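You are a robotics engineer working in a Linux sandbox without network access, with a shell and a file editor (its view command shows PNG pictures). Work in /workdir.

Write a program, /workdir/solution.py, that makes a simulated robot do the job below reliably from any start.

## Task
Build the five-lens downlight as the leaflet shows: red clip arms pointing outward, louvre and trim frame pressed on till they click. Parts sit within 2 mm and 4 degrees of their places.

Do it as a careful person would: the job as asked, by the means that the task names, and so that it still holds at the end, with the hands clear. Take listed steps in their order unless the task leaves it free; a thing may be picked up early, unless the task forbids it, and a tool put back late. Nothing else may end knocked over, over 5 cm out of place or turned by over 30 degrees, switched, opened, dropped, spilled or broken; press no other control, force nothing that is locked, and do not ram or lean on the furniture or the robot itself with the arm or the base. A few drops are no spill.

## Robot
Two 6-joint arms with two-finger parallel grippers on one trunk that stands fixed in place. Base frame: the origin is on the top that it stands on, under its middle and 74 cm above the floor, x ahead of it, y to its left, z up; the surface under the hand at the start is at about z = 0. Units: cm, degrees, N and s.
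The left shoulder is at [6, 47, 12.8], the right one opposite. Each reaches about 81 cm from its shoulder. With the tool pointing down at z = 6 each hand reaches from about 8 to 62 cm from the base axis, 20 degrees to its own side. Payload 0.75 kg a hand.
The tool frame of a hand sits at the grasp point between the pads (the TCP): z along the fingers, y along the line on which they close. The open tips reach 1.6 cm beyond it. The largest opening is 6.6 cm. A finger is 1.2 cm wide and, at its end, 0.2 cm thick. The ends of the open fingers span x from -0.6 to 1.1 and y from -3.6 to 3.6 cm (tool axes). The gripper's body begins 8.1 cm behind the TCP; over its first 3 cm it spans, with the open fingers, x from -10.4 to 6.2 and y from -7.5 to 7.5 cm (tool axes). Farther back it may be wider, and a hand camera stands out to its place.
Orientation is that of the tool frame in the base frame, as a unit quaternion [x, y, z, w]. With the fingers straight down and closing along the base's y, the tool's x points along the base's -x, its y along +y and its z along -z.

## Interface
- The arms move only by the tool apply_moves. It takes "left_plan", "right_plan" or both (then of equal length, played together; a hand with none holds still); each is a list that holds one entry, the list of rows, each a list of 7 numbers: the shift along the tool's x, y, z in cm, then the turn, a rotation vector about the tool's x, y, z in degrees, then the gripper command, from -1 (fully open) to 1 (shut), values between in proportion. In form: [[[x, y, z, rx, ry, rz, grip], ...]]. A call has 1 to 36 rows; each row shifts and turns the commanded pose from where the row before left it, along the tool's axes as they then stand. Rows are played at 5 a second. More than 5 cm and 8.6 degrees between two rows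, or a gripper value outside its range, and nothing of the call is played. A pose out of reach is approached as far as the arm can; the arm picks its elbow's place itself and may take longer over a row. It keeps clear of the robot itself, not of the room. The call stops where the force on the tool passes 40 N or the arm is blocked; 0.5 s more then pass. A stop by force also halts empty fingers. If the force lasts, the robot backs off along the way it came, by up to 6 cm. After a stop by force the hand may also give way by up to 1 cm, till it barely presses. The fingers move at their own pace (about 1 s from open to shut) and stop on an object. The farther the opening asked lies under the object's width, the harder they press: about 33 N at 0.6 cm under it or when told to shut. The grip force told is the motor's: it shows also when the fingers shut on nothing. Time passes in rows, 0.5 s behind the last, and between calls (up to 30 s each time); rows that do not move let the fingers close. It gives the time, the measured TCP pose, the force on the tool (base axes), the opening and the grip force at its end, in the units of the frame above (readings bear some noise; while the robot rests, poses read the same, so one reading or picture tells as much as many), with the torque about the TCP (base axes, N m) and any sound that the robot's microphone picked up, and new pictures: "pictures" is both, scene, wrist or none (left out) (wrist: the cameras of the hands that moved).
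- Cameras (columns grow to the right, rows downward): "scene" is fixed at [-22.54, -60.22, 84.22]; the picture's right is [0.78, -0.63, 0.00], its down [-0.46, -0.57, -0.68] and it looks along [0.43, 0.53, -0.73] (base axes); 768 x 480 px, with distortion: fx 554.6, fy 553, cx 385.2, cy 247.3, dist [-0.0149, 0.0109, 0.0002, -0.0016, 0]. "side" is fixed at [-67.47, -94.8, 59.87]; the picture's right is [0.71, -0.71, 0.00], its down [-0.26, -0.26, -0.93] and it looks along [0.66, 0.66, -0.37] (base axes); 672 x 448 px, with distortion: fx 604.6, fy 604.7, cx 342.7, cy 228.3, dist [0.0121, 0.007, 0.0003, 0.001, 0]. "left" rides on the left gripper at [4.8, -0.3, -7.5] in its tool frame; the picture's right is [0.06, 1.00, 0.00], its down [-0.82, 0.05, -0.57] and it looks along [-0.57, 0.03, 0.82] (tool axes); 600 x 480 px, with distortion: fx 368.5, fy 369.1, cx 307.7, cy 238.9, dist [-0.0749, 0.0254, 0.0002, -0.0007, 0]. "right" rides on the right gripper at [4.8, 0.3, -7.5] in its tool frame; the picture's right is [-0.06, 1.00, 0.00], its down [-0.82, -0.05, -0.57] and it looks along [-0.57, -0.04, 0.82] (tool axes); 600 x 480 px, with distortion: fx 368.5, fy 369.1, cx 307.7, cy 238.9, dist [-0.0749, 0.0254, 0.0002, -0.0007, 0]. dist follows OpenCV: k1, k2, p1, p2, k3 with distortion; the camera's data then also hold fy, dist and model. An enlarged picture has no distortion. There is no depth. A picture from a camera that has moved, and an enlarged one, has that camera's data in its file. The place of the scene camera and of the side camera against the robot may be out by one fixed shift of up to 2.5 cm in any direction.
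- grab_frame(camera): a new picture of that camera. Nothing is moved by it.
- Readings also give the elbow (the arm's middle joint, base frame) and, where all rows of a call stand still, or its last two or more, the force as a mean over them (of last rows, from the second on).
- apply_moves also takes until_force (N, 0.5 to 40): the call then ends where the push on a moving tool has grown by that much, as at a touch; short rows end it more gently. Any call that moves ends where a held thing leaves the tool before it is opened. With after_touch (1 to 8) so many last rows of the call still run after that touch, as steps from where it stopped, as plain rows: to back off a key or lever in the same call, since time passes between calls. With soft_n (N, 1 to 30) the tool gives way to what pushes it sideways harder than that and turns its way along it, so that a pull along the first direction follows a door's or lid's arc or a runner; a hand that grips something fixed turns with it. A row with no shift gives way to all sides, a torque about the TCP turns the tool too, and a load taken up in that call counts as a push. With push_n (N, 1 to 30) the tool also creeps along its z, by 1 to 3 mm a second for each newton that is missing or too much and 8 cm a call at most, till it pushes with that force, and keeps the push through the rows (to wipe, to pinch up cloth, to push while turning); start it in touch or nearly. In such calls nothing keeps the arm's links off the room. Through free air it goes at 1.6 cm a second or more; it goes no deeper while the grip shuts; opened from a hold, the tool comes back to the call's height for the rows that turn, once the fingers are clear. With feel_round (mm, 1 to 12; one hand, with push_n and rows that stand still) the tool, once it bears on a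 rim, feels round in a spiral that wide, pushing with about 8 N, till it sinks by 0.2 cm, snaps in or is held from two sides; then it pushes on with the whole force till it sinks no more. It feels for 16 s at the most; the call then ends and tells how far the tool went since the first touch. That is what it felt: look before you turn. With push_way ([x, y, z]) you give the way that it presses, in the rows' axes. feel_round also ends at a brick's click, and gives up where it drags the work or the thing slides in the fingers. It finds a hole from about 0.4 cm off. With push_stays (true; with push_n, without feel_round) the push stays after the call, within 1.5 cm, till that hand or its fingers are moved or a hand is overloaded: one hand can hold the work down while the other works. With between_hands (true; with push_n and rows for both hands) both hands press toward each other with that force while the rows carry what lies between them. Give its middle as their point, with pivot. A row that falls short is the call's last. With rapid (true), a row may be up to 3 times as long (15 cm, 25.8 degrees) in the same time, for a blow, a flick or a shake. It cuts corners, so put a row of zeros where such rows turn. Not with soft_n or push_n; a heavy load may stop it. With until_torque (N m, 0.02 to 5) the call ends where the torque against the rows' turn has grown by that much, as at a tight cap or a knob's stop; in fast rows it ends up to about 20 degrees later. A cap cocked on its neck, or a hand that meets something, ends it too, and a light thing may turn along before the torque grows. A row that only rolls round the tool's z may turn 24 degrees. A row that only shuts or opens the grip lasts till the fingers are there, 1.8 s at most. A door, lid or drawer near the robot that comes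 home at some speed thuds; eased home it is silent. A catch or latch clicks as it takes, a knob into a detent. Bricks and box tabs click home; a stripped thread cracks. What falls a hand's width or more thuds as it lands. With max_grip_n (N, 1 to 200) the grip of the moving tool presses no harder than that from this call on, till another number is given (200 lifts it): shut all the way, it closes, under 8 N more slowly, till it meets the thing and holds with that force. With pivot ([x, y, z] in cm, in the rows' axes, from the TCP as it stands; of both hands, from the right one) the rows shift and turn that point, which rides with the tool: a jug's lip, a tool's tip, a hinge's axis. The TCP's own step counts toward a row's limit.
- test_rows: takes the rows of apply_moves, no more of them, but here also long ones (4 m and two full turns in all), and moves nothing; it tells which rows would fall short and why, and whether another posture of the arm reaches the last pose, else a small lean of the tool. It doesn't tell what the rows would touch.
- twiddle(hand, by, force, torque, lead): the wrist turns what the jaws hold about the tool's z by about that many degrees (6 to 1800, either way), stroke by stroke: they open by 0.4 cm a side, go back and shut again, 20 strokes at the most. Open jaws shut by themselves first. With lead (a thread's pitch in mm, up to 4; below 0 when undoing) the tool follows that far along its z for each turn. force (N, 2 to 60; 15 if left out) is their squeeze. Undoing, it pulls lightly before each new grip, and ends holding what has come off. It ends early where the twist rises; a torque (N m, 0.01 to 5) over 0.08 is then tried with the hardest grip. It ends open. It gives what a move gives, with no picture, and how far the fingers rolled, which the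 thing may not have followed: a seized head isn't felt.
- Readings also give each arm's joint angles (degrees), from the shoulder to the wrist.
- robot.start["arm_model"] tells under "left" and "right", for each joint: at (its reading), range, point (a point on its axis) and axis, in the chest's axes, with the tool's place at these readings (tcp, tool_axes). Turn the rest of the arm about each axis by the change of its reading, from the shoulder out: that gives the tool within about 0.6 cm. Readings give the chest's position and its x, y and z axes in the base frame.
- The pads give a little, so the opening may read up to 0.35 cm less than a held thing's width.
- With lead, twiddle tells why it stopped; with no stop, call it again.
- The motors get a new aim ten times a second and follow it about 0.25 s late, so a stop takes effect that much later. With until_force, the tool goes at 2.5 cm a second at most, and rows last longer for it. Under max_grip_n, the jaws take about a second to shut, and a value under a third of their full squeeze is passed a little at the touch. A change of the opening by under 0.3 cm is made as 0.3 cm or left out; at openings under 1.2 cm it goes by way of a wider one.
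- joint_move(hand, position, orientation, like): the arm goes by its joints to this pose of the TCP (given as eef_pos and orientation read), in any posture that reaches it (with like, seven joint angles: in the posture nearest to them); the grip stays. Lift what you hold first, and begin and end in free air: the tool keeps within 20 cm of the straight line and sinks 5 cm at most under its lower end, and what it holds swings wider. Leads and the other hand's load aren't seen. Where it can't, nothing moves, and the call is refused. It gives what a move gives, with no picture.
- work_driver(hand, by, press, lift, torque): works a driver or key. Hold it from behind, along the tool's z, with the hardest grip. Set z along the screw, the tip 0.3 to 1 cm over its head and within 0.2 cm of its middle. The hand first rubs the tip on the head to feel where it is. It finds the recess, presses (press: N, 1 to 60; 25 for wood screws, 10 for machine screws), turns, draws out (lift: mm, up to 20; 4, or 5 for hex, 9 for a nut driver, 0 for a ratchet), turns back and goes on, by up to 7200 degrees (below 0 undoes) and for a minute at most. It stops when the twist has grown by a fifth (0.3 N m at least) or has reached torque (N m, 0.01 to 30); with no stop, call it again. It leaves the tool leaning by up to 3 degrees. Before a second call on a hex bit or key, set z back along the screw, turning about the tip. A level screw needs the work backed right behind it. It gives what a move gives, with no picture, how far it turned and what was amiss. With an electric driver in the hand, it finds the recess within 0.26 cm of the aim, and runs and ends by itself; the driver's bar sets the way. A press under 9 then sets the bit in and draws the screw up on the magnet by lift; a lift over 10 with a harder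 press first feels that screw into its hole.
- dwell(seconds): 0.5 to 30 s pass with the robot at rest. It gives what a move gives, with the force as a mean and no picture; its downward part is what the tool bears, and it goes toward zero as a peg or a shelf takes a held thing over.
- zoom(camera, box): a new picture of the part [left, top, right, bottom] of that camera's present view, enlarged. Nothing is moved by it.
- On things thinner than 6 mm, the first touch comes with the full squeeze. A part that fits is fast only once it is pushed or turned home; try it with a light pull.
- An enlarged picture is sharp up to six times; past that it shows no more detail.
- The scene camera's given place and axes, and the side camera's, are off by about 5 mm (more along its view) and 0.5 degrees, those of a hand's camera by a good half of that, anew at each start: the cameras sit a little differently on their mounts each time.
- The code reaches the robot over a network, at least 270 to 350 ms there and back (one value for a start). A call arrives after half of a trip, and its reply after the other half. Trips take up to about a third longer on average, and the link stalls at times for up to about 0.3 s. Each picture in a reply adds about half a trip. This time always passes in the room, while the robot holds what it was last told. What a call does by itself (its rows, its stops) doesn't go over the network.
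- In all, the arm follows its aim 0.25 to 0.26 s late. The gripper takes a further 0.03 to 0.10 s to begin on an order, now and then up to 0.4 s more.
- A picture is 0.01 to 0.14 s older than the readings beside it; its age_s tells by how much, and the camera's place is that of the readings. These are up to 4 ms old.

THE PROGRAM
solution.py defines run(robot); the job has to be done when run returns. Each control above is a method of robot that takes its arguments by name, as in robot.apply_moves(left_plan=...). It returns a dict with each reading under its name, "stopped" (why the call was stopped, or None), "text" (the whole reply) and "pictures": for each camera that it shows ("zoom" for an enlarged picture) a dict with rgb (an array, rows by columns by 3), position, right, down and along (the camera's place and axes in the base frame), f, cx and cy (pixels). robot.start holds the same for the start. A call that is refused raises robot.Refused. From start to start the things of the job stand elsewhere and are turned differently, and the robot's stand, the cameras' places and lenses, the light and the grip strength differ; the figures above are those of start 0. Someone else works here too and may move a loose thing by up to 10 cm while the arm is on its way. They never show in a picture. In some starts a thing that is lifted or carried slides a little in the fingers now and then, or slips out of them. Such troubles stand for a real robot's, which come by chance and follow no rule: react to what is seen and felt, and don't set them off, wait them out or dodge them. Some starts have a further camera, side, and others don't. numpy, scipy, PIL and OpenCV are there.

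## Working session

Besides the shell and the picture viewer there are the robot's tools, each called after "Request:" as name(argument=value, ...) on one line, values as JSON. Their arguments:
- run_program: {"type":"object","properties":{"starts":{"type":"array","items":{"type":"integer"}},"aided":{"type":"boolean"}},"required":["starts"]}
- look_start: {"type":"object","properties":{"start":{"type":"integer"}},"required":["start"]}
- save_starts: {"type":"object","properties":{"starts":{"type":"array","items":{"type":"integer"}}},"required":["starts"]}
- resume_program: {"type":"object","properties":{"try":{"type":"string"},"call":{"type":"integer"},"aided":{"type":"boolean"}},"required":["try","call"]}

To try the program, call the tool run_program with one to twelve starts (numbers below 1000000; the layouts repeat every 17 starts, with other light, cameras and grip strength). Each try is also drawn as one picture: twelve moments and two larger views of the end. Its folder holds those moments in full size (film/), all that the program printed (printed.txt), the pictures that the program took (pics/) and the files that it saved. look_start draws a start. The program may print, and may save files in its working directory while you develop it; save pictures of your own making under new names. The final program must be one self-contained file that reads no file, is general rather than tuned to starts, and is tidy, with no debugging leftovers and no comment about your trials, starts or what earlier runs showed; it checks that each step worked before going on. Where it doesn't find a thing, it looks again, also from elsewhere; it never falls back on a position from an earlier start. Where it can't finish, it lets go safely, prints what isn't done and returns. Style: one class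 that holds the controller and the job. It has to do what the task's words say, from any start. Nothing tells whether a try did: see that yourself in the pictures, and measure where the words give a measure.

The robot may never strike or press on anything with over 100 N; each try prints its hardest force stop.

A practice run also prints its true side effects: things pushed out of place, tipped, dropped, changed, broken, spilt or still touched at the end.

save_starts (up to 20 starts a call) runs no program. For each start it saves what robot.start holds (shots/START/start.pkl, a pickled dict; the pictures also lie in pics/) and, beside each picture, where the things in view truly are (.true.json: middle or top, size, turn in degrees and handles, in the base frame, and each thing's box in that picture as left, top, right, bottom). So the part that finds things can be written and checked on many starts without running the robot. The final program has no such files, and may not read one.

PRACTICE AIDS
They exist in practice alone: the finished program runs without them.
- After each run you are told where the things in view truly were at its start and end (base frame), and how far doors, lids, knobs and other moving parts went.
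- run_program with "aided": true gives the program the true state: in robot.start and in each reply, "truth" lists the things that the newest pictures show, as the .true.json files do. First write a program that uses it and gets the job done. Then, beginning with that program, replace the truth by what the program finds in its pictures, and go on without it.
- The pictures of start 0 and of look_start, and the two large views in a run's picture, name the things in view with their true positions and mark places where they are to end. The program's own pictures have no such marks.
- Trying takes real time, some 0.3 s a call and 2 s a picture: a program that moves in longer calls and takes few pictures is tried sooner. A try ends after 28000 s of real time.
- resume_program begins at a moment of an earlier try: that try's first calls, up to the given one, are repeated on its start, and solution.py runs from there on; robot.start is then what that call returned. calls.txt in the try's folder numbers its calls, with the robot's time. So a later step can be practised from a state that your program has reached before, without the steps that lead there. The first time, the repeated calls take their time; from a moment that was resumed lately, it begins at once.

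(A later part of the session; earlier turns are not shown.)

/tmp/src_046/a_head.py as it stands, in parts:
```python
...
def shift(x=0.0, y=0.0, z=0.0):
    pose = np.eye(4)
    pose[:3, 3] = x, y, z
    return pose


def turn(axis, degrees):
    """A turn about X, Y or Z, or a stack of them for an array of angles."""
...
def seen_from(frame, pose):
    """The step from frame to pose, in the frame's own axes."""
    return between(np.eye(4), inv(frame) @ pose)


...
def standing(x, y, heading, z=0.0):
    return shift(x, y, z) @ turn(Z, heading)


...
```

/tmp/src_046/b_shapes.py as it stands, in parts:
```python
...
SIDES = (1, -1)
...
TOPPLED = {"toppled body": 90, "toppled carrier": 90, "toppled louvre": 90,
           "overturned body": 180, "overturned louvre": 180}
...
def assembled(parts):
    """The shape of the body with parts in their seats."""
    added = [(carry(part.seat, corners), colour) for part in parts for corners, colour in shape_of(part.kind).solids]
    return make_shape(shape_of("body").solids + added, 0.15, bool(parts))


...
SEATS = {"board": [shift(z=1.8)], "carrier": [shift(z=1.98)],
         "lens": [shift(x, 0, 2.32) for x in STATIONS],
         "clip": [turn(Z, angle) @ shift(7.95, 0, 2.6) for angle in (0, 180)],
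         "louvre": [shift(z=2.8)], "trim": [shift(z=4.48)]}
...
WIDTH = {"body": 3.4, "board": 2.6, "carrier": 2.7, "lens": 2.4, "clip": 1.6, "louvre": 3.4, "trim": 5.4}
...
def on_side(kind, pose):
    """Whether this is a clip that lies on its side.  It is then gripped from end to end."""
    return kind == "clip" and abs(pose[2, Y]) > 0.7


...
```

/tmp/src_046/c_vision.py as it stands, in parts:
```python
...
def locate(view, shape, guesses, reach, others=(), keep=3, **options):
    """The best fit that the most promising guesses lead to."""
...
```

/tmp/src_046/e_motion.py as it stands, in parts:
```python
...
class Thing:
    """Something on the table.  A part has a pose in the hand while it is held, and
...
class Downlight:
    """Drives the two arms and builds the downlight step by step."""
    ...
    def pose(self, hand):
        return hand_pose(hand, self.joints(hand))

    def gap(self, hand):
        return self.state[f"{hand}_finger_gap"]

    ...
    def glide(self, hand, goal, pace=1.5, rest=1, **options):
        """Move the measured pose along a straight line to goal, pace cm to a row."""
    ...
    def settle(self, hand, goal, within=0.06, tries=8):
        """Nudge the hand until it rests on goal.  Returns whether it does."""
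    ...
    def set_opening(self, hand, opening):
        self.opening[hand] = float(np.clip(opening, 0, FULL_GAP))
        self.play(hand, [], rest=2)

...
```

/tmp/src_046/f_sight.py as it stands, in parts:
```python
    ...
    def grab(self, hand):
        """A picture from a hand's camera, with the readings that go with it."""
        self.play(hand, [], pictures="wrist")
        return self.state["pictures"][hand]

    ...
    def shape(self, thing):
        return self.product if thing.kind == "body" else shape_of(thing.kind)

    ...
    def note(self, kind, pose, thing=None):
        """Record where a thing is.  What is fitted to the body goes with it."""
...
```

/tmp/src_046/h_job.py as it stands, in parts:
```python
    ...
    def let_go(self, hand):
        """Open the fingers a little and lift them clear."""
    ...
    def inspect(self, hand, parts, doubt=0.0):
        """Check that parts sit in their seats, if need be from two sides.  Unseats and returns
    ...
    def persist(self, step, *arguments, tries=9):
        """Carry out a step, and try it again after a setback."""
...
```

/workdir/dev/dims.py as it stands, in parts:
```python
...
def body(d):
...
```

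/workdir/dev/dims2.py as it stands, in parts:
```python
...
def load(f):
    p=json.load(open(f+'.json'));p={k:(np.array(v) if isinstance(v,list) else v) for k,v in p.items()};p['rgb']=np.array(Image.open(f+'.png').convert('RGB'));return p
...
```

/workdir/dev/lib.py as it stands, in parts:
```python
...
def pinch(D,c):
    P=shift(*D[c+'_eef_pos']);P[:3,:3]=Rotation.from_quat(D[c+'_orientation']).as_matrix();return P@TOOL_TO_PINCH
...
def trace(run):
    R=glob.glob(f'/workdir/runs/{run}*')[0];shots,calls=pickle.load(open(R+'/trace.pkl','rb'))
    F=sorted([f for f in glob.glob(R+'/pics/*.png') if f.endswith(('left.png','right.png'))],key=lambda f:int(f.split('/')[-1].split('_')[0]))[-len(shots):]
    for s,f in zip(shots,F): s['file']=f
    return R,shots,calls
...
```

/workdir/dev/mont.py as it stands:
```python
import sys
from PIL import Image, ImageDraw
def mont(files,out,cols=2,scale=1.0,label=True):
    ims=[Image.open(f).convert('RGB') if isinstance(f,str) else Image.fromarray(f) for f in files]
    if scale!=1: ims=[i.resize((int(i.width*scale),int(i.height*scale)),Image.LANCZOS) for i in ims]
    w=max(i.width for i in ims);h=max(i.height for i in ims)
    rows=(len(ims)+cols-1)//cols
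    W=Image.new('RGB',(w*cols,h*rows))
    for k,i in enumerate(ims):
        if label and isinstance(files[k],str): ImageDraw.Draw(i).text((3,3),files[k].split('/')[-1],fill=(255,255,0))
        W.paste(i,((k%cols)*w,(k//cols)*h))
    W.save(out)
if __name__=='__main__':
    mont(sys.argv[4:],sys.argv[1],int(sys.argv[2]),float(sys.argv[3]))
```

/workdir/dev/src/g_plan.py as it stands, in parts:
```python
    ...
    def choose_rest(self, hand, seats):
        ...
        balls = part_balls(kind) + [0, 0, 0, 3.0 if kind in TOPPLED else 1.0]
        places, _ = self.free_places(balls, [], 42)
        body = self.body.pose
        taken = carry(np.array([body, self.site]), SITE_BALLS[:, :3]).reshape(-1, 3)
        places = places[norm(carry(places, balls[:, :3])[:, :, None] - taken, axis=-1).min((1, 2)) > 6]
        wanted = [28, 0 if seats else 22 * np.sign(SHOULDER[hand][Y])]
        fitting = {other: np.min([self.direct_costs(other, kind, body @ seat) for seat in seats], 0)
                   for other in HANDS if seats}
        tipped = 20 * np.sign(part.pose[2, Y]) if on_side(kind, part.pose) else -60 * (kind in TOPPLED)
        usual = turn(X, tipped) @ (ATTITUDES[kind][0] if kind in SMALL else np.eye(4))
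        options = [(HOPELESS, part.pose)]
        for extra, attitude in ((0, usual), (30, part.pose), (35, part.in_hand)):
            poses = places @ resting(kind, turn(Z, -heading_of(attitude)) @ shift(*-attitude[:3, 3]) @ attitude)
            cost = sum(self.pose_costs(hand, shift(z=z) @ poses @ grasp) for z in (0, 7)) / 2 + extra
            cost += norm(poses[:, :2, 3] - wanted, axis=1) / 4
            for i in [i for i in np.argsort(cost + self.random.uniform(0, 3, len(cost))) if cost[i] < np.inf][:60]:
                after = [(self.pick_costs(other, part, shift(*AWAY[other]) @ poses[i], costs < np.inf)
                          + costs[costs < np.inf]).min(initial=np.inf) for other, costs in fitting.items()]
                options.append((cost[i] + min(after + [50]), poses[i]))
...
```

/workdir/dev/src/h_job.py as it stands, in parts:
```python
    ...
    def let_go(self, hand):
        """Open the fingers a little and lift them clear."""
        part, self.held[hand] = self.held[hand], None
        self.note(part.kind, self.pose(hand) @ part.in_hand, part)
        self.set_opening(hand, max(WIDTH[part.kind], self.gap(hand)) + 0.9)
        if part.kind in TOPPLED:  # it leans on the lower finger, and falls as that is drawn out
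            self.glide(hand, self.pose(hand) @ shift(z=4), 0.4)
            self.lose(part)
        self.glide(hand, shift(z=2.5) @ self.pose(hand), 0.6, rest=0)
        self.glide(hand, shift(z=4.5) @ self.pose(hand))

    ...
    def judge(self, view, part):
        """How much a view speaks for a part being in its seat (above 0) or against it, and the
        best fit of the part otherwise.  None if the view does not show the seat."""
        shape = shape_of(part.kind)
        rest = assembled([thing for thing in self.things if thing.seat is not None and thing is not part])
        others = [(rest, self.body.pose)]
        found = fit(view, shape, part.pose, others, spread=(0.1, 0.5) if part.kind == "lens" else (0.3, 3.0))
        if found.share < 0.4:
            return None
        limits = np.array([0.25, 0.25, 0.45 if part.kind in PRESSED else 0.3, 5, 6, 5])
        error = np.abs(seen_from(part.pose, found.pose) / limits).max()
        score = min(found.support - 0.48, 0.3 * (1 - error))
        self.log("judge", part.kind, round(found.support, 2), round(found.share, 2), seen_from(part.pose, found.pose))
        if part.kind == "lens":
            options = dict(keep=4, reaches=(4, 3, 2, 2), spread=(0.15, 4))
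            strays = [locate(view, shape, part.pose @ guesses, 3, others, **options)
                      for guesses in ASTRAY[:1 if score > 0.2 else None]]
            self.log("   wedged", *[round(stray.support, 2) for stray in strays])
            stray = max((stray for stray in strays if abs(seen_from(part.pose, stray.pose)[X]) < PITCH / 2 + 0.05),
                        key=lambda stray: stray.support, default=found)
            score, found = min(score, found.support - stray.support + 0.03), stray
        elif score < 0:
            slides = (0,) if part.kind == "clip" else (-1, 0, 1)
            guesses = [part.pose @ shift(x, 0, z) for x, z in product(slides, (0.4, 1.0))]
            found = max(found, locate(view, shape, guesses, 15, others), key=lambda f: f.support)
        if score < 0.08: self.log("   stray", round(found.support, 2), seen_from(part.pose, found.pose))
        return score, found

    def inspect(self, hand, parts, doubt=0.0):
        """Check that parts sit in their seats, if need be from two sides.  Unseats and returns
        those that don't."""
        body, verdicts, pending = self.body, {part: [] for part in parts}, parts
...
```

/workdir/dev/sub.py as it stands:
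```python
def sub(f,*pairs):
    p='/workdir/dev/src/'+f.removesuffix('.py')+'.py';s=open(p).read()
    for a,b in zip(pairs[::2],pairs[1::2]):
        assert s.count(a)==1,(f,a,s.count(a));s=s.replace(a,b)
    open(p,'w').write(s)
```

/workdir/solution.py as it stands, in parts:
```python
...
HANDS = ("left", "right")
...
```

View /workdir/v/a.png

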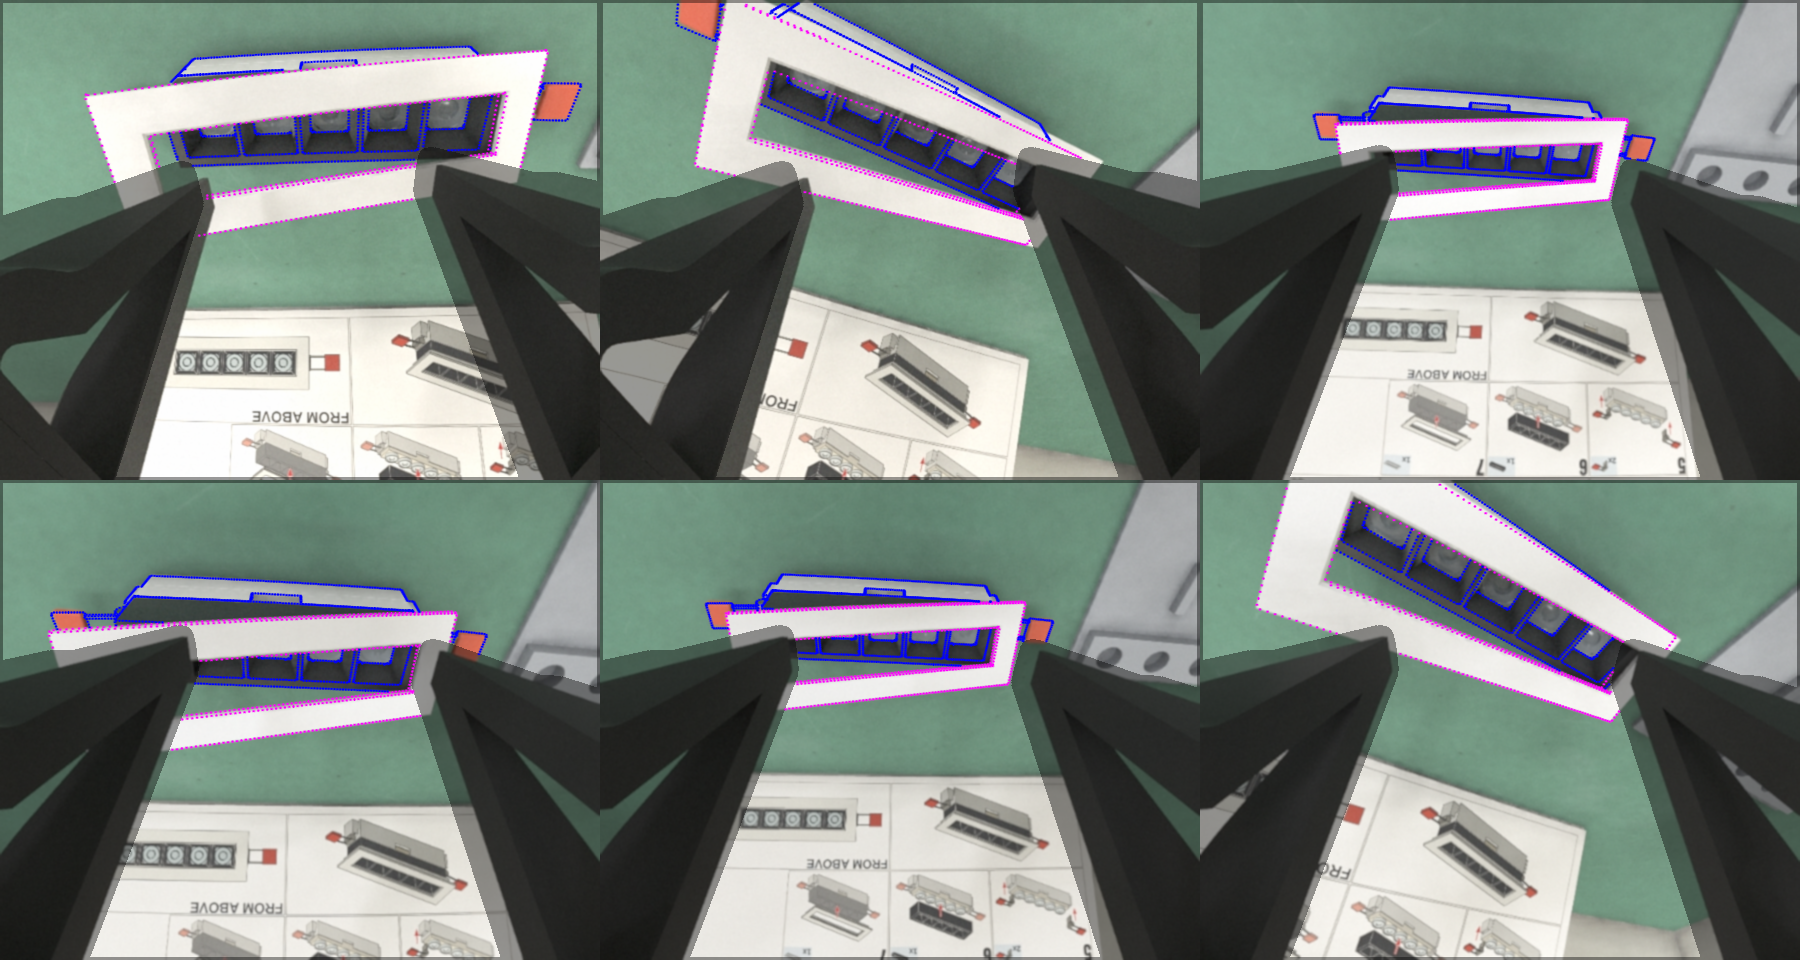

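```bash
cd /workdir; ls dev; cat dev/mk.sh; for f in dev/x_*; do echo "== $f"; wc -l $f; done; cat dev/x_dev.py 2>/dev/null | head -120; sed -n 1140,1200p runs/048_start227/calls.txt
```

```text
an1.py
an2.py
an3.py
an4.py
an5.py
an6.py
base0.py
dims.py
dims2.py
dims3.py
dims4.py
dims5.py
dims6.py
final.py
final_047.txt
lib.py
mk.sh
mont.py
ortho.py
pitch.py
plot.py
src
steady.py
sub.py
t_a.py
t_b.py
t_c.py
t_cal.py
t_cast.py
t_clip.py
t_find.py
t_hold.py
t_insp.py
t_judge.py
t_kin.py
t_leaf.py
t_lens.py
t_lower.py
t_map.py
t_model.py
t_place.py
t_plan.py
t_small.py
t_spot.py
vis0.py
x_dev.py
x_flip.py
x_fold.py
x_mast.py
x_perch.py
x_shk.py
x_survey.py
x_sync.py
x_top.py
cd /workdir; cat dev/src/*.py dev/${1:-x_dev}.py > solution.py
if [ -n "$2" ]; then echo "CK='$(base64 -w0 $2)'" >> solution.py; else echo "CK=None" >> solution.py; fi
python3 -c "import solution"
== dev/x_dev.py
54 dev/x_dev.py
== dev/x_flip.py
19 dev/x_flip.py
== dev/x_fold.py
19 dev/x_fold.py
== dev/x_mast.py
24 dev/x_mast.py
== dev/x_perch.py
60 dev/x_perch.py
== dev/x_shk.py
56 dev/x_shk.py
== dev/x_survey.py
18 dev/x_survey.py
== dev/x_sync.py
15 dev/x_sync.py
== dev/x_top.py
83 dev/x_top.py


import time, pickle
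np.set_printoptions(precision=2,suppress=True,linewidth=190)
NAMES={'narrow downlight body':'body','wide led board':'board','lens carrier':'carrier','cone lens':'lens','spring clip':'clip','glare louvre':'louvre','trim frame':'trim','leaflet':'leaflet','kitting board':'kit'}
PROF=0
import ctypes
cv2.setNumThreads(1)
class Spy:
    def __init__(s,robot): s.r=robot;s.n=0;s.start=robot.start;s.Refused=robot.Refused;s.d=None;s.calls=[]
    def __getattr__(s,k):
        def f(**kw):
            s.n+=1;o=getattr(s.r,k)(**kw);t=o.get('text','')
            s.calls.append((s.n,k,{a:b for a,b in o.items() if a!='pictures'},{h:s.d.aim[h].copy() for h in HANDS}))
            if k=='apply_moves' and (o['stopped'] or any(w in t.lower() for w in('sound','click','thud','out of reach','heard'))):
                s.d.log('REPLY',o['stopped'],[l[:150] for l in t.split('\n') if any(w in l.lower() for w in('sound','click','thud','reach','heard','stop'))])
            return o
        return f
def run(robot):
    spy=Spy(robot);d=Downlight(spy);spy.d=d;F=open('log.txt','w')
    def log(*w): print('%d %.0fs'%(spy.n,d.state.get('time_s',0)),*w,file=F,flush=True)
    d.log=log
    rec=d.recover
    def recover():
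        import sys
        log('SETBACK',sys.exc_info()[1]);rec()
    d.recover=recover
    add=d.add
    def add2(kind):
        pickle.dump({k:v for k,v in vars(d).items() if k in('offsets','doubt','aim','aim_known','slack','opening','mount','last_seen','mislaid','balked','site')}|{'things':[dict(vars(t),held=[h for h in HANDS if d.held[h] is t]) for t in d.things]},open('ck_%d.pkl'%spy.n,'wb'));log('== add',kind);return add(kind)
    d.add=add2
    grab=d.grab;shots=[]
    def grab2(hand):
        p=grab(hand);shots.append(dict(n=spy.n,hand=hand,pose=d.pose(hand),gap=d.gap(hand),mount=d.mount.get(hand),things=[dict(vars(t),held=t is d.held[hand]) for t in d.things],picture={k:v for k,v in p.items() if k!='rgb'},truth=d.state.get('truth')));return p
    d.grab=grab2
    if CK:
        import base64
        c=pickle.loads(base64.b64decode(CK));T=c.pop('things');c.pop('held',0);c.pop('product',0);vars(d).update(c);so=list(d.product.solids)
        for t in T:
            hs=t.pop('held',[]);t=Thing(**t);d.things.append(t)
            for h in hs: d.held[h]=t
            if t.kind=='body': d.body=t
            if t.seat is not None:
                t.seat=min((s@y for s in SEATS[t.kind] for y in symmetries(t.kind,True)),key=lambda s:norm(s-t.seat));so+=[(carry(t.seat,a),k) for a,k in shape_of(t.kind).solids]
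        d.product=make_shape(so,.15);d.survey=lambda:None;se_=d.search;d.search=lambda *a:vars(d).pop("search");sub_=d.set_up_body
        def first(): d.set_up_body=sub_
        d.set_up_body=first
    if "HOOK" in globals(): HOOK(d)
    import cProfile;pr=cProfile.Profile(time.process_time) if 0 else cProfile.Profile()
    try: pr.runcall(d.build) if PROF else d.build()
    finally:
        PROF and pr.dump_stats('prof.bin')
        log('cpu %.0f'%time.process_time());pickle.dump((shots,spy.calls),open('trace.pkl','wb'))
1140 2240.4 s apply_moves
1141 2241.5 s apply_moves
1142 2246.8 s test_rows
1143 2251.5 s apply_moves
1144 2251.8 s grab_frame
1145 2252.9 s test_rows
1146 2256.5 s apply_moves
1147 2257.6 s apply_moves
1148 2263.8 s test_rows
1149 2267.9 s apply_moves
1150 2268.9 s apply_moves
1151 2271.3 s test_rows
1152 2273.5 s apply_moves
1153 2274.6 s apply_moves
1154 2276.6 s test_rows
1155 2279.5 s apply_moves
1156 2280.5 s apply_moves
1157 2283.2 s test_rows
1158 2285.6 s apply_moves
1159 2286.7 s apply_moves
1160 2289.3 s test_rows
1161 2292.4 s apply_moves
1162 2293.4 s apply_moves
1163 2301.7 s test_rows
1164 2305.6 s apply_moves
1165 2306.6 s apply_moves
1166 2312.8 s test_rows
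1167 2316.6 s apply_moves
1168 2317.7 s apply_moves
1169 2321.5 s test_rows
1170 2323.9 s apply_moves
1171 2325.0 s apply_moves
1172 2332.2 s test_rows
1173 2339.3 s apply_moves
1174 2340.3 s apply_moves
1175 2345.4 s test_rows
1176 2349.9 s apply_moves
1177 2350.9 s apply_moves
1178 2357.0 s test_rows
1179 2360.1 s apply_moves
1180 2361.1 s apply_moves
1181 2363.4 s test_rows
1182 2369.6 s apply_moves
1183 2370.0 s test_rows
1184 2372.2 s apply_moves
1185 2373.3 s apply_moves
1186 2375.8 s test_rows
1187 2378.1 s apply_moves
1188 2379.1 s apply_moves
1189 2381.4 s test_rows
1190 2384.5 s apply_moves
1191 2385.5 s apply_moves
1192 2392.5 s test_rows
1193 2395.9 s apply_moves
1194 2397.0 s apply_moves
1195 2401.0 s test_rows
1196 2403.8 s apply_moves
1197 2404.9 s apply_moves
1198 2407.7 s test_rows
1199 2410.3 s apply_moves
1200 2411.4 s apply_moves
```

```bash
cd /workdir; python3 - <<'E'
L=[l.split() for l in open('runs/048_start227/calls.txt')]
print(len(L),L[:3])
g=[l[0] for l in L if 'grab_frame' in l];print(g)
import glob;print(sorted(int(f.split('/')[-1].split('_')[0]) for f in glob.glob('runs/048_start227/pics/*scene.png')))
for l in L[1035:1085]: print(*l)
E
```

```text
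2021 [['1', '4.2', 's', 'joint_move'], ['2', '4.5', 's', 'test_rows'], ['3', '7.0', 's', 'apply_moves']]
['816', '1144', '1235', '1309', '1406', '1497', '1571', '1644', '1720', '1770', '1864', '1951']
[0, 870, 1203, 1296, 1371, 1469, 1561, 1636, 1710, 1787, 1837, 1932, 2020]
1036 2044.8 s apply_moves
1037 2046.1 s apply_moves
1038 2047.3 s apply_moves
1039 2048.6 s apply_moves
1040 2049.8 s apply_moves
1041 2051.1 s apply_moves
1042 2052.3 s apply_moves
1043 2053.6 s apply_moves
1044 2055.2 s apply_moves
1045 2056.7 s apply_moves
1046 2058.5 s apply_moves
1047 2060.4 s apply_moves
1048 2061.0 s test_rows
1049 2065.1 s apply_moves
1050 2066.1 s apply_moves
1051 2070.9 s test_rows
1052 2074.1 s apply_moves
1053 2075.2 s apply_moves
1054 2078.0 s test_rows
1055 2079.8 s apply_moves
1056 2081.1 s apply_moves
1057 2082.3 s apply_moves
1058 2083.3 s apply_moves
1059 2085.2 s apply_moves
1060 2086.5 s apply_moves
1061 2087.8 s apply_moves
1062 2089.0 s apply_moves
1063 2090.3 s apply_moves
1064 2091.3 s apply_moves
1065 2093.1 s apply_moves
1066 2094.3 s apply_moves
1067 2095.6 s apply_moves
1068 2096.8 s apply_moves
1069 2098.1 s apply_moves
1070 2099.7 s apply_moves
1071 2102.0 s apply_moves
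1072 2103.1 s apply_moves
1073 2103.8 s test_rows
1074 2108.3 s apply_moves
1075 2109.3 s apply_moves
1076 2111.5 s apply_moves
1077 2112.5 s apply_moves
1078 2116.6 s apply_moves
1079 2117.8 s apply_moves
1080 2118.8 s apply_moves
1081 2122.0 s apply_moves
1082 2123.7 s apply_moves
1083 2124.9 s apply_moves
1084 2126.2 s apply_moves
1085 2127.4 s apply_moves
```

```bash
cd /workdir; sed -n 1108,1140p runs/048_start227/calls.txt; ls runs/048_start227/pics | grep png | sort -n | awk -F_ '$1>1100 && $1<1204' | tr '\n' ' '
```

```text
1108 2167.4 s apply_moves
1109 2168.5 s apply_moves
1110 2171.7 s apply_moves
1111 2173.1 s apply_moves
1112 2174.4 s apply_moves
1113 2175.4 s apply_moves
1114 2176.9 s apply_moves
1115 2178.2 s apply_moves
1116 2179.4 s apply_moves
1117 2180.7 s apply_moves
1118 2181.9 s apply_moves
1119 2183.2 s apply_moves
1120 2184.4 s apply_moves
1121 2185.5 s apply_moves
1122 2187.3 s apply_moves
1123 2189.2 s apply_moves
1124 2191.0 s apply_moves
1125 2191.7 s test_rows
1126 2196.0 s apply_moves
1127 2197.0 s apply_moves
1128 2203.7 s test_rows
1129 2206.1 s apply_moves
1130 2207.2 s apply_moves
1131 2215.3 s test_rows
1132 2219.3 s apply_moves
1133 2219.7 s test_rows
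1134 2223.6 s apply_moves
1135 2224.6 s apply_moves
1136 2228.0 s test_rows
1137 2232.2 s apply_moves
1138 2233.3 s apply_moves
1139 2238.2 s test_rows
1140 2240.4 s apply_moves
1108_right.png 1111_right.png 1116_right.png 1122_right.png 1130_right.png 1133_right.png 1135_right.png 1138_right.png 1149_right.png 1156_right.png 1161_right.png 1164_right.png 1166_right.png 1168_right.png 1172_right.png 1180_right.png 1186_right.png 1189_right.png 1194_left.png 1197_left.png 1200_left.png 1203_scene.png 
```

```bash
cd /workdir; cat > dev/x_rel.py <<'E'

np.set_printoptions(precision=2,suppress=True,linewidth=190)
def run(robot):
    d=Downlight(robot);h='right';P0=d.pose(h);d.opening[h]=WIDTH['trim']-1.0
    def tell(tag):
        print(tag,seen_from(P0,d.pose(h)),d.gap(h),d.state['right_wrist_force'],[(t['centre'],t.get('tilt')) for t in d.state.get('truth') or [] if t['name']=='trim frame'])
    d.grab(h);tell('start')
    d.set_opening(h,max(WIDTH['trim'],d.gap(h))+0.9);tell('opened');d.grab(h);tell('opened')
    P=d.pose(h)
    for z in (.5,1,1.5,2.5,4):
        d.glide(h,shift(z=z)@P,0.6);d.grab(h);tell(z)
E
sh dev/mk.sh x_rel
```

```text
(no output)
```

Request:
resume_program(try="048_start227", call=1121, aided=true)

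```text
start 227: the program ran to its end; ended at 2203 s after 13 calls; force stops 0; side effects: none; picture: runs/049_start227/film.png
truly, at the start (base frame, cm): narrow downlight body middle [34.6, -6.4, 1.4], turned 89.0 degrees; wide led board middle [30.6, 25.5, 1.7], turned -94.0 degrees; lens carrier middle [13.9, -18.5, 0.7], turned 85.0 degrees; cone lens middle [44.8, 28.4, 0.8], turned 53.0 degrees; cone lens middle [47.7, 8.6, 0.8], turned -32.0 degrees; cone lens middle [25.4, 36.4, 1.4], turned 156.0 degrees; cone lens middle [24.7, 3.2, 0.8], turned 34.0 degrees; cone lens middle [14.7, -1.6, 0.8], turned 9.0 degrees; spring clip middle [2.7, 12.5, 0.3], turned 163.0 degrees; spring clip middle [44.3, 21.1, 0.3], turned 83.0 degrees; glare louvre middle [40.8, -12.1, 1.3], turned 95.0 degrees; trim frame middle [38.5, -29.9, 0.6], turned 13.0 degrees; kitting board middle [30.6, 25.5, 1.0], turned -94.0 degrees; leaflet middle [61.3, -0.9, 13.3], turned -91.0 degrees
truly, at the end (base frame, cm): narrow downlight body middle [32.3, -1.0, 1.4], turned -92.0 degrees; wide led board middle [32.2, -1.1, 2.0], turned 88.0 degrees; lens carrier middle [32.3, -1.0, 2.7], turned 88.0 degrees; cone lens middle [32.4, 4.4, 3.1], turned -83.0 degrees; cone lens middle [32.3, 1.7, 3.1], turned -65.0 degrees; cone lens middle [32.1, -3.7, 3.1], turned -49.0 degrees; cone lens middle [32.1, -6.3, 3.1], turned 115.0 degrees; cone lens middle [32.2, -1.0, 3.1], turned -65.0 degrees; spring clip middle [31.9, -10.4, 2.0], turned -92.0 degrees; spring clip middle [32.6, 8.4, 2.0], turned 88.0 degrees; glare louvre middle [32.3, -1.0, 4.1], turned -92.0 degrees; trim frame middle [32.3, -1.0, 5.2], turned -92.0 degrees; kitting board middle [30.7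, 25.4, 1.0], turned -94.0 degrees; leaflet middle [61.3, -0.9, 13.3], turned -91.0 degrees
start [0. 0. 0. 0. 0. 0.] 5.31 [6.5, 7.8, 10.5] [([32.2, -1.0, 5.2], 0)]
opened [-0.24  0.61 -0.66  0.64  0.81  0.18] 6.31 [2.6, 2.0, 3.6] [([32.2, -1.0, 5.2], 0)]
opened [-0.25  0.63 -0.68  0.72  0.89  0.19] 6.31 [2.2, 2.8, 1.8] [([32.2, -1.0, 5.2], 0)]
0.5 [-0.57  0.76 -0.68  1.03  1.71  0.21] 6.32 [0.4, 0.2, -1.9] [([32.1, -1.0, 5.3], 1)]
1 [-0.39  0.66 -0.1   1.03  1.71  0.21] 6.32 [-3.7, -4.8, -3.9] [([32.1, -1.0, 5.3], 1)]
1.5 [-0.18  0.58  0.47  0.96  1.14  0.27] 6.31 [0.3, 0.0, -5.9] [([32.2, -1.0, 5.7], 6)]
2.5 [-0.07  0.4   1.99  0.65  0.49  0.09] 6.31 [-0.7, -0.5, -4.9] [([32.3, -1.0, 5.2], 0)]
4 [ 0.21  0.21  3.86  0.33 -0.01  0.32] 6.31 [-0.6, -2.8, -4.5] [([32.3, -1.0, 5.2], 0)]
```

```bash
cd /workdir; cp /tmp/final_047.py solution.py; python3 - <<'E'
exec(open('/workdir/dev/lib.py').read())
import collections
res=collections.defaultdict(list)
for R in sorted(glob.glob('runs/03[6-9]_*')+glob.glob('runs/04[0-2]_*')):
    try: shots,calls=pickle.load(open(R+'/trace.pkl','rb'))
    except Exception as e: continue
    C=[c for c in calls if c[1]=='apply_moves' and 'left_eef_pos' in c[2]]
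    for a,b in zip(C,C[1:]):
        for h in HANDS:
            g0,g1=a[2][h+'_finger_gap'],b[2][h+'_finger_gap']
            if a[2][h+'_grasp_force']>8 and .6<g1-g0<1.4:
                S=[s for s in shots if s['n']<=a[0] and s['hand']==h]
                if not S: continue
                k=[t['kind'] for t in S[-1]['things'] if t['held']]
                if not k: continue
                P,Q=pinch(a[2],h),pinch(b[2],h)
                seat=S[-1]['n']>=a[0]-1 or k[0]=='louvre'
                res[k[0],'seat' if seat else 'table'].append(seen_from(P,Q)[:3])
for k,v in sorted(res.items()):
    v=np.array(v);y=np.abs(v[:,1]);print(k,len(v),'|y| pct',np.percentile(y,[50,90,100]),'>0.35:',(y>.35).sum(),'|x|',np.percentile(abs(v[:,0]),[50,90,100]),'z',np.percentile(v[:,2],[0,10,50]))
E
```

```text
('board', 'seat') 36 |y| pct [0.08 0.22 0.44] >0.35: 2 |x| [0.02 0.07 0.11] z [-0.04 -0.01  0.01]
('board', 'table') 3 |y| pct [0.11 0.12 0.13] >0.35: 0 |x| [0.07 0.1  0.11] z [-0.06 -0.06 -0.05]
('body', 'table') 32 |y| pct [0.03 0.1  0.16] >0.35: 0 |x| [0.02 0.09 0.36] z [-0.3  -0.22 -0.02]
('carrier', 'seat') 36 |y| pct [0.05 0.1  0.33] >0.35: 0 |x| [0.05 0.12 0.25] z [-0.46 -0.33 -0.  ]
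('carrier', 'table') 15 |y| pct [0.05 0.23 0.38] >0.35: 1 |x| [0.02 0.15 0.17] z [-0.19 -0.1   0.  ]
('clip', 'seat') 72 |y| pct [0.06 0.25 0.41] >0.35: 3 |x| [0.02 0.16 0.28] z [-0.49 -0.24  0.  ]
('clip', 'table') 48 |y| pct [0.06 0.26 0.43] >0.35: 4 |x| [0.04 0.27 1.7 ] z [-1.77 -0.41 -0.01]
('fake0 carrier', 'table') 1 |y| pct [0.01 0.01 0.01] >0.35: 0 |x| [0.01 0.01 0.01] z [0. 0. 0.]
('fake0 louvre', 'table') 2 |y| pct [0.11 0.19 0.21] >0.35: 0 |x| [0.03 0.06 0.06] z [-0.    0.    0.01]
('fake1 body', 'table') 1 |y| pct [0.15 0.15 0.15] >0.35: 0 |x| [0.08 0.08 0.08] z [-0.02 -0.02 -0.02]
('fake1 louvre', 'table') 1 |y| pct [0.27 0.27 0.27] >0.35: 0 |x| [0.17 0.17 0.17] z [0.09 0.09 0.09]
('lens', 'seat') 180 |y| pct [0.04 0.12 0.49] >0.35: 2 |x| [0.03 0.09 0.19] z [-0.25 -0.09  0.  ]
('lens', 'table') 48 |y| pct [0.04 0.22 0.51] >0.35: 3 |x| [0.03 0.08 0.17] z [-0.44 -0.26 -0.  ]
('louvre', 'seat') 52 |y| pct [0.03 0.06 0.28] >0.35: 0 |x| [0.03 0.12 0.24] z [-0.53 -0.31 -0.01]
('overturned louvre', 'table') 4 |y| pct [0.03 0.07 0.08] >0.35: 0 |x| [0.01 0.01 0.01] z [-0. -0.  0.]
('toppled body', 'table') 1 |y| pct [0.26 0.26 0.26] >0.35: 0 |x| [0.02 0.02 0.02] z [0.01 0.01 0.01]
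('toppled louvre', 'table') 6 |y| pct [0.01 0.03 0.03] >0.35: 0 |x| [0.01 0.04 0.06] z [-0. -0.  0.]
('trim', 'table') 44 |y| pct [0.05 0.22 0.32] >0.35: 0 |x| [0.04 0.13 0.26] z [-0.43 -0.11  0.  ]
```

```bash
cd /workdir; python3 - <<'E'
exec(open('dev/sub.py').read())
sub('h_job','''        part, self.held[hand] = self.held[hand], None
        self.note(part.kind, self.pose(hand) @ part.in_hand, part)
        self.set_opening(hand, max(WIDTH[part.kind], self.gap(hand)) + 0.9)
''','''        part, centred, self.held[hand] = self.held[hand], self.pose(hand), None
        self.note(part.kind, centred @ part.in_hand, part)
        self.set_opening(hand, max(WIDTH[part.kind], self.gap(hand)) + 0.9)
        if abs(seen_from(centred, self.pose(hand))[Y]) > 0.3:  # sprung aside, a finger would drag the part up
            self.settle(hand, centred, 0.15, 3)
''',
'''            found = max(found, locate(view, shape, guesses, 15, others), key=lambda f: f.support)
''','''            found = max(found, locate(view, shape, guesses, 15, others), key=lambda f: f.support)
            if part.kind != "clip" and found.support < 0.7:  # it may be jammed with one end raised
                ends = shape.high[X] * np.array(SIDES)
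                guesses = [part.pose @ shift(end) @ turn(Y, np.sign(end) * pitch) @ shift(-end)
                           for end, pitch in product(ends, (6, 12, 18))]
                found = max(found, locate(view, shape, guesses, 21, others), key=lambda f: f.support)
''')
sub('g_plan','''        tipped = 20 * np.sign(part.pose[2, Y]) if on_side(kind, part.pose) else -60 * (kind in TOPPLED)
''','''        tipped = 20 * np.sign(part.pose[2, Y]) if on_side(kind, part.pose) else -60 * (kind in TOPPLED)
        tipped = -45 if kind == "toppled carrier" else tipped  # it is flat, and falls sooner
''')
E
cat > dev/x_rel.py <<'E'

np.set_printoptions(precision=2,suppress=True,linewidth=190)
def run(robot):
    d=Downlight(robot);h='right';P0=d.pose(h);d.opening[h]=WIDTH['trim']-1.0
    d.held[h]=Thing('trim',np.eye(4),np.eye(4))
    play=d.play
    def play2(*a,**k):
        r=play(*a,**k,pictures='wrist')
        print(seen_from(P0,d.pose(h)),d.gap(h),d.state['right_wrist_force'],[(t['centre'],t.get('tilt')) for t in d.state.get('truth') or [] if t['name']=='trim frame']);return r
    d.play=play2
    d.let_go(h)
E
sh dev/mk.sh x_rel
```

```text
(no output)
```

Request:
resume_program(try="048_start227", call=1121, aided=true)

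```text
start 227: the program ran to its end; ended at 2196 s after 6 calls; force stops 0; side effects: none; picture: runs/050_start227/film.png
truly, at the start (base frame, cm): narrow downlight body middle [34.6, -6.4, 1.4], turned 89.0 degrees; wide led board middle [30.6, 25.5, 1.7], turned -94.0 degrees; lens carrier middle [13.9, -18.5, 0.7], turned 85.0 degrees; cone lens middle [44.8, 28.4, 0.8], turned 53.0 degrees; cone lens middle [47.7, 8.6, 0.8], turned -32.0 degrees; cone lens middle [25.4, 36.4, 1.4], turned 156.0 degrees; cone lens middle [24.7, 3.2, 0.8], turned 34.0 degrees; cone lens middle [14.7, -1.6, 0.8], turned 9.0 degrees; spring clip middle [2.7, 12.5, 0.3], turned 163.0 degrees; spring clip middle [44.3, 21.1, 0.3], turned 83.0 degrees; glare louvre middle [40.8, -12.1, 1.3], turned 95.0 degrees; trim frame middle [38.5, -29.9, 0.6], turned 13.0 degrees; kitting board middle [30.6, 25.5, 1.0], turned -94.0 degrees; leaflet middle [61.3, -0.9, 13.3], turned -91.0 degrees
truly, at the end (base frame, cm): narrow downlight body middle [32.3, -1.0, 1.4], turned -92.0 degrees; lens carrier middle [32.3, -1.0, 2.7], turned 88.0 degrees; cone lens middle [32.5, 4.4, 3.1], turned -88.0 degrees; cone lens middle [32.3, 1.7, 3.1], turned -69.0 degrees; cone lens middle [32.2, -3.7, 3.1], turned -43.0 degrees; cone lens middle [32.1, -6.4, 3.1], turned 115.0 degrees; cone lens middle [32.2, -1.0, 3.1], turned -65.0 degrees; spring clip middle [31.9, -10.4, 2.0], turned -92.0 degrees; spring clip middle [32.7, 8.4, 2.0], turned 88.0 degrees; glare louvre middle [32.3, -1.0, 4.1], turned -92.0 degrees; trim frame middle [32.2, -1.0, 5.2], turned -92.0 degrees; leaflet middle [61.3, -0.9, 13.3], turned -91.0 degrees; kitting board middle [30.7, 25.4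, 1.0], turned -94.0 degrees
[-0.22  0.61 -0.67  0.64  0.81  0.18] 6.31 [1.7, 2.0, 3.1] [([32.2, -1.0, 5.2], 0)]
[-0.38  0.62 -0.61  0.8   1.14  0.28] 6.31 [-3.5, -7.8, -2.9] [([32.2, -1.0, 5.2], 0)]
[-0.07  0.1  -0.37  0.33  0.16  0.08] 6.31 [-2.9, -4.7, -3.8] [([32.2, -1.0, 5.2], 0)]
[ 0.    0.03 -0.34  0.16 -0.16 -0.01] 6.31 [1.3, 3.0, -2.5] [([32.2, -1.0, 5.2], 0)]
[ 0.08 -0.14  1.86  0.32  0.17 -0.16] 6.31 [-0.9, -1.5, -3.7] [([32.2, -1.0, 5.2], 0)]
[ 0.28 -0.55  6.45  0.32  0.17  0.  ] 6.31 [-0.7, -0.7, -5.2] [([32.2, -1.0, 5.2], 0)]
```

```bash
cd /workdir; python3 - <<'E'
exec(open('dev/sub.py').read())
sub('h_job','self.settle(hand, centred, 0.15, 3)','self.settle(hand, centred, 0.15, 4)')
E
cat dev/x_dev.py > dev/x_jam.py; cat >> dev/x_jam.py <<'E'

def HOOK(d):
    B=standing(33.2,0.5,88.3)
    d.body.pose=B;d.site=B;d.things=[d.body]+[Thing(k,B@s,seat=s,fast=k=='louvre') for k in SEATS for s in SEATS[k]]
    T=d.things[-1];d.product=assembled(d.things[1:])
    d.note('leaflet',standing(53.5,-0.9,-1))
    sv=d.survey
    def survey():
        d.state=dict(d.state,pictures=d.robot.grab_frame(camera='scene')['pictures']);sv()
        d.persist(d.confirm,'right',[T],tries=1) if 0 else d.inspect('right',[T])
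    d.survey=survey
    d.search=lambda *a:vars(d).pop("search");sub_=d.set_up_body
    def first(): d.set_up_body=sub_
    d.set_up_body=first
E
sh dev/mk.sh x_jam
```

```text
(no output)
```

Request:
resume_program(try="048_start227", call=1124)

```text
start 227: the program ran to its end; ended at 3178 s after 417 calls; force stops 0; side effects: none; picture: runs/051_start227/film.png
truly, at the start (base frame, cm): narrow downlight body middle [34.6, -6.4, 1.4], turned 89.0 degrees; wide led board middle [30.6, 25.5, 1.7], turned -94.0 degrees; lens carrier middle [13.9, -18.5, 0.7], turned 85.0 degrees; cone lens middle [44.8, 28.4, 0.8], turned 53.0 degrees; cone lens middle [47.7, 8.6, 0.8], turned -32.0 degrees; cone lens middle [25.4, 36.4, 1.4], turned 156.0 degrees; cone lens middle [24.7, 3.2, 0.8], turned 34.0 degrees; cone lens middle [14.7, -1.6, 0.8], turned 9.0 degrees; spring clip middle [2.7, 12.5, 0.3], turned 163.0 degrees; spring clip middle [44.3, 21.1, 0.3], turned 83.0 degrees; glare louvre middle [40.8, -12.1, 1.3], turned 95.0 degrees; trim frame middle [38.5, -29.9, 0.6], turned 13.0 degrees; kitting board middle [30.6, 25.5, 1.0], turned -94.0 degrees; leaflet middle [61.3, -0.9, 13.3], turned -91.0 degrees
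truly, at the end (base frame, cm): narrow downlight body middle [32.7, -0.1, 1.4], turned -89.0 degrees; lens carrier middle [32.7, -0.2, 2.7], turned 91.0 degrees; cone lens middle [32.6, 5.2, 3.1], turned -72.0 degrees; cone lens middle [32.7, 2.5, 3.1], turned -93.0 degrees; cone lens middle [32.8, -2.8, 3.1], turned -62.0 degrees; cone lens middle [32.8, -5.6, 3.1], turned 98.0 degrees; cone lens middle [32.7, -0.2, 3.1], turned -44.0 degrees; spring clip middle [32.9, -9.6, 2.0], turned -89.0 degrees; spring clip middle [32.6, 9.3, 2.0], turned 91.0 degrees; glare louvre middle [32.7, -0.1, 4.1], turned -89.0 degrees; trim frame middle [32.7, -0.1, 5.1], turned 91.0 degrees; kitting board middle [30.7, 25.4, 1.0], turned -94.0 degrees
Setback: the trim is not where it was.
Setback: the trim did not go in.
The downlight is built.
```

```bash
cd /workdir; cp /tmp/final_047.py solution.py; grep -v -E "track|hold|press " runs/051_start227/log.txt | cut -c1-170 | head -80; uptime
```

```text
5 2198s calibrate 0.97 [ 0.04 -0.13  0.23 -0.18  0.14  0.09]
9 2205s calibrate 0.88 [-0.51 -0.46 -0.51 -0.54  0.58  0.34]
40 2292s inspect 0.29
46 2308s inspect 0.59
46 2308s judge trim 0.23 0.86 [-0.11 -0.    0.07 -0.57 -1.36  0.96]
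46 2308s    stray 0.73 [ 0.22  0.23  2.36 -9.24 15.6  -0.5 ]
51 2323s inspect 0.24
131 2527s inspect 0.23
202 2710s == add trim
202 2710s fetch trim left 7.4 [30.23  0.52  6.92]
210 2731s SETBACK the trim is not where it was
210 2731s == add trim
286 2934s inspect 0.61
286 2934s judge trim 0.21 0.98 [-0.03 -0.06 -0.08  1.16 -2.78  2.55]
286 2934s    stray 0.77 [ 0.24  0.32  2.43 -9.94 16.35 -0.73]
289 2945s inspect 0.66
289 2945s judge trim 0.42 0.81 [-0.13  0.05  0.17 -3.7  -0.78  0.33]
289 2945s    stray 0.79 [ 0.25  0.32  2.45 -9.94 16.73 -1.3 ]
289 2945s fetch trim left 8.2 [33.12 -0.7   7.17]
293 2954s grasp [-0.14  0.    0.27  0.   10.    0.  ]
308 2980s     refit 0.76 [ 0.12 -0.01 -0.02  1.51 -5.18 -0.26]
308 2980s in hand [-0.61  0.01  0.16 -1.53 15.99  0.12] 5.31
311 2989s inspect 0.61
311 2989s judge clip 0.77 0.63 [ 0.1  -0.06  0.   -1.22  3.16  0.16]
311 2989s judge clip 0.73 1.0 [ 0.06  0.05 -0.01  1.21  2.37 -0.99]
320 3007s two sides [-0.15 -0.15  0.05 -0.96 -0.06 -0.86]
326 3016s entry [-0.05  0.01 -1.23  0.24  0.47 -0.16]
332 3024s     refit 0.74 [-0.03 -0.01  0.01 -0.61  0.62  0.13]
332 3024s lowered [ 0.09  0.31  0.86 -0.91  0.71  0.27]
333 3027s SETBACK the trim did not go in
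334 3028s == add trim
334 3028s in hand [-0.58  0.01  0.15 -0.88 15.47  0.06] 5.31
337 3034s inspect 0.62
337 3034s judge clip 0.78 0.44 [ 0.11 -0.06 -0.01 -1.4   3.13  0.24]
337 3034s judge clip 0.74 1.0 [ 0.05  0.01  0.03  1.01  2.44 -0.92]
345 3050s two sides [-0.12 -0.11  0.08 -0.61  0.02 -0.66]
357 3067s entry [-0.07  0.14 -1.46  0.61  0.66 -0.12]
367 3080s lowered [ 0.   -0.09  0.14 -0.02  0.43  0.13]
373 3091s inspect 0.69
373 3091s judge trim 0.67 0.96 [ 0.04 -0.01  0.26  0.73  0.05  0.54]
404 3142s REPLY None ['heard: snap']
409 3153s inspect 0.68
409 3153s judge trim 0.69 0.93 [-0.01  0.05  0.14 -0.22 -0.2   0.7 ]
412 3163s inspect 0.59
412 3163s judge clip 0.74 1.0 [ 0.02 -0.05  0.02  0.35  0.85  1.21]
412 3163s judge clip 0.79 1.0 [ 0.04  0.1  -0.23 -0.6   5.02 -0.53]
412 3163s    stray 0.79 [ 0.04  0.1  -0.23 -0.6   5.02 -0.53]
415 3171s inspect 0.63
415 3171s judge clip 0.77 1.0 [ 0.05  0.03 -0.14  0.08  3.2  -1.33]
417 3178s cpu 320
 00:34:38 up 21:03,  0 users,  load average: 0.36, 0.25, 0.25
```

View /workdir/runs/051_start227/film.png

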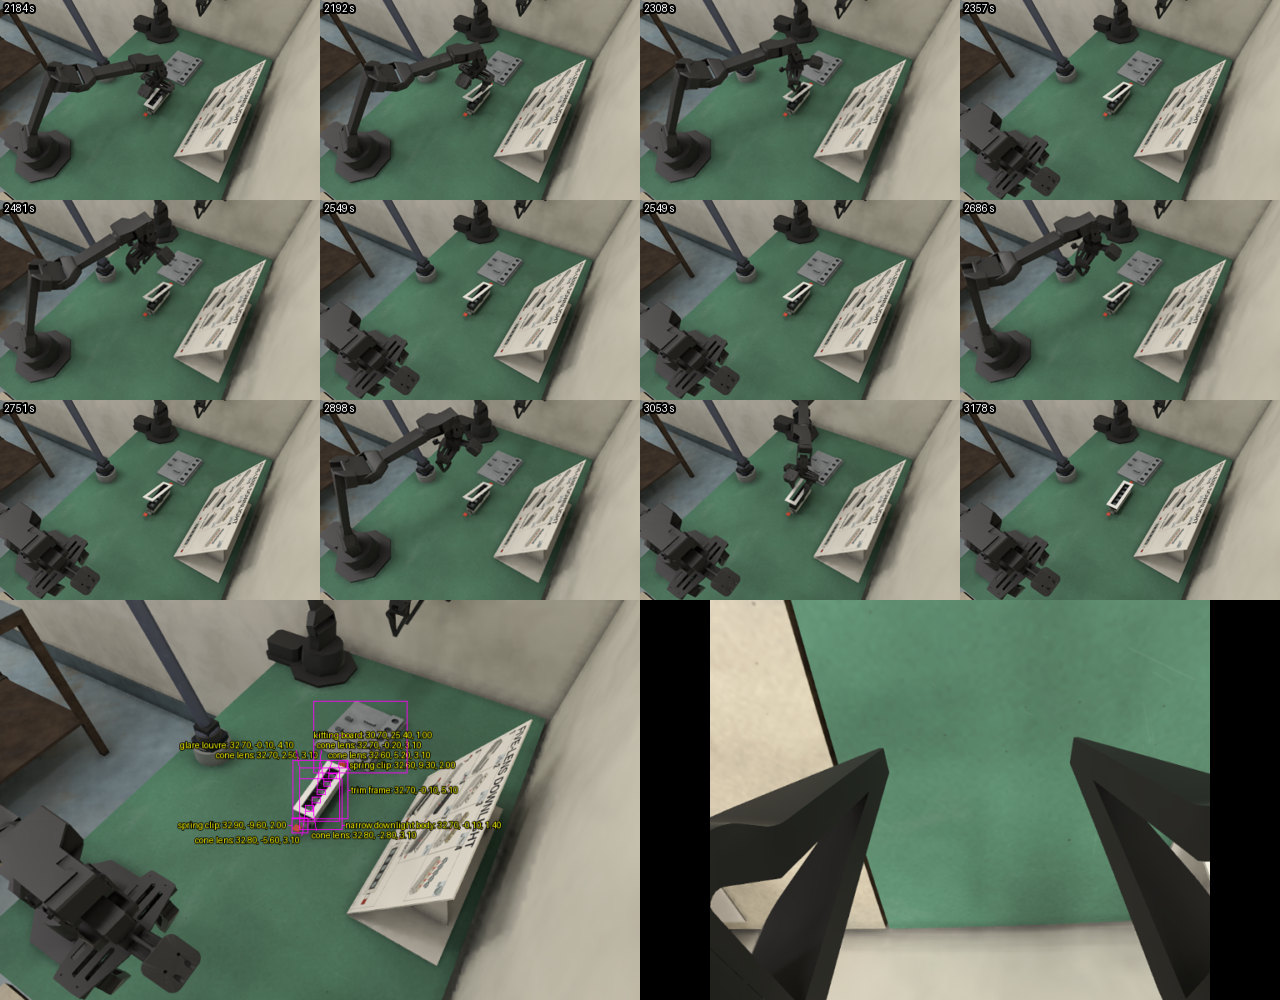

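```bash
cd /workdir; python3 dev/final.py; cp solution.py /tmp/final_052.py; cp solution.py dev/final_052.txt; cp -r dev/src /tmp/src_052; diff /tmp/final_047.py solution.py; grep -c "self.log" solution.py
```

```text
unused def __init__
unused global _
2182 lines, longest 120
1610a1611
>         tipped = -45 if kind == "toppled carrier" else tipped  # it is flat, and falls sooner
1722,1723c1723,1724
<         part, self.held[hand] = self.held[hand], None
<         self.note(part.kind, self.pose(hand) @ part.in_hand, part)
---
>         part, centred, self.held[hand] = self.held[hand], self.pose(hand), None
>         self.note(part.kind, centred @ part.in_hand, part)
1724a1726,1727
>         if abs(seen_from(centred, self.pose(hand))[Y]) > 0.3:  # sprung aside, a finger would drag the part up
>             self.settle(hand, centred, 0.15, 4)
1922a1926,1930
>             if part.kind != "clip" and found.support < 0.7:  # it may be jammed with one end raised
>                 ends = shape.high[X] * np.array(SIDES)
>                 guesses = [part.pose @ shift(end) @ turn(Y, np.sign(end) * pitch) @ shift(-end)
>                            for end, pitch in product(ends, (6, 12, 18))]
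>                 found = max(found, locate(view, shape, guesses, 21, others), key=lambda f: f.support)
0
```

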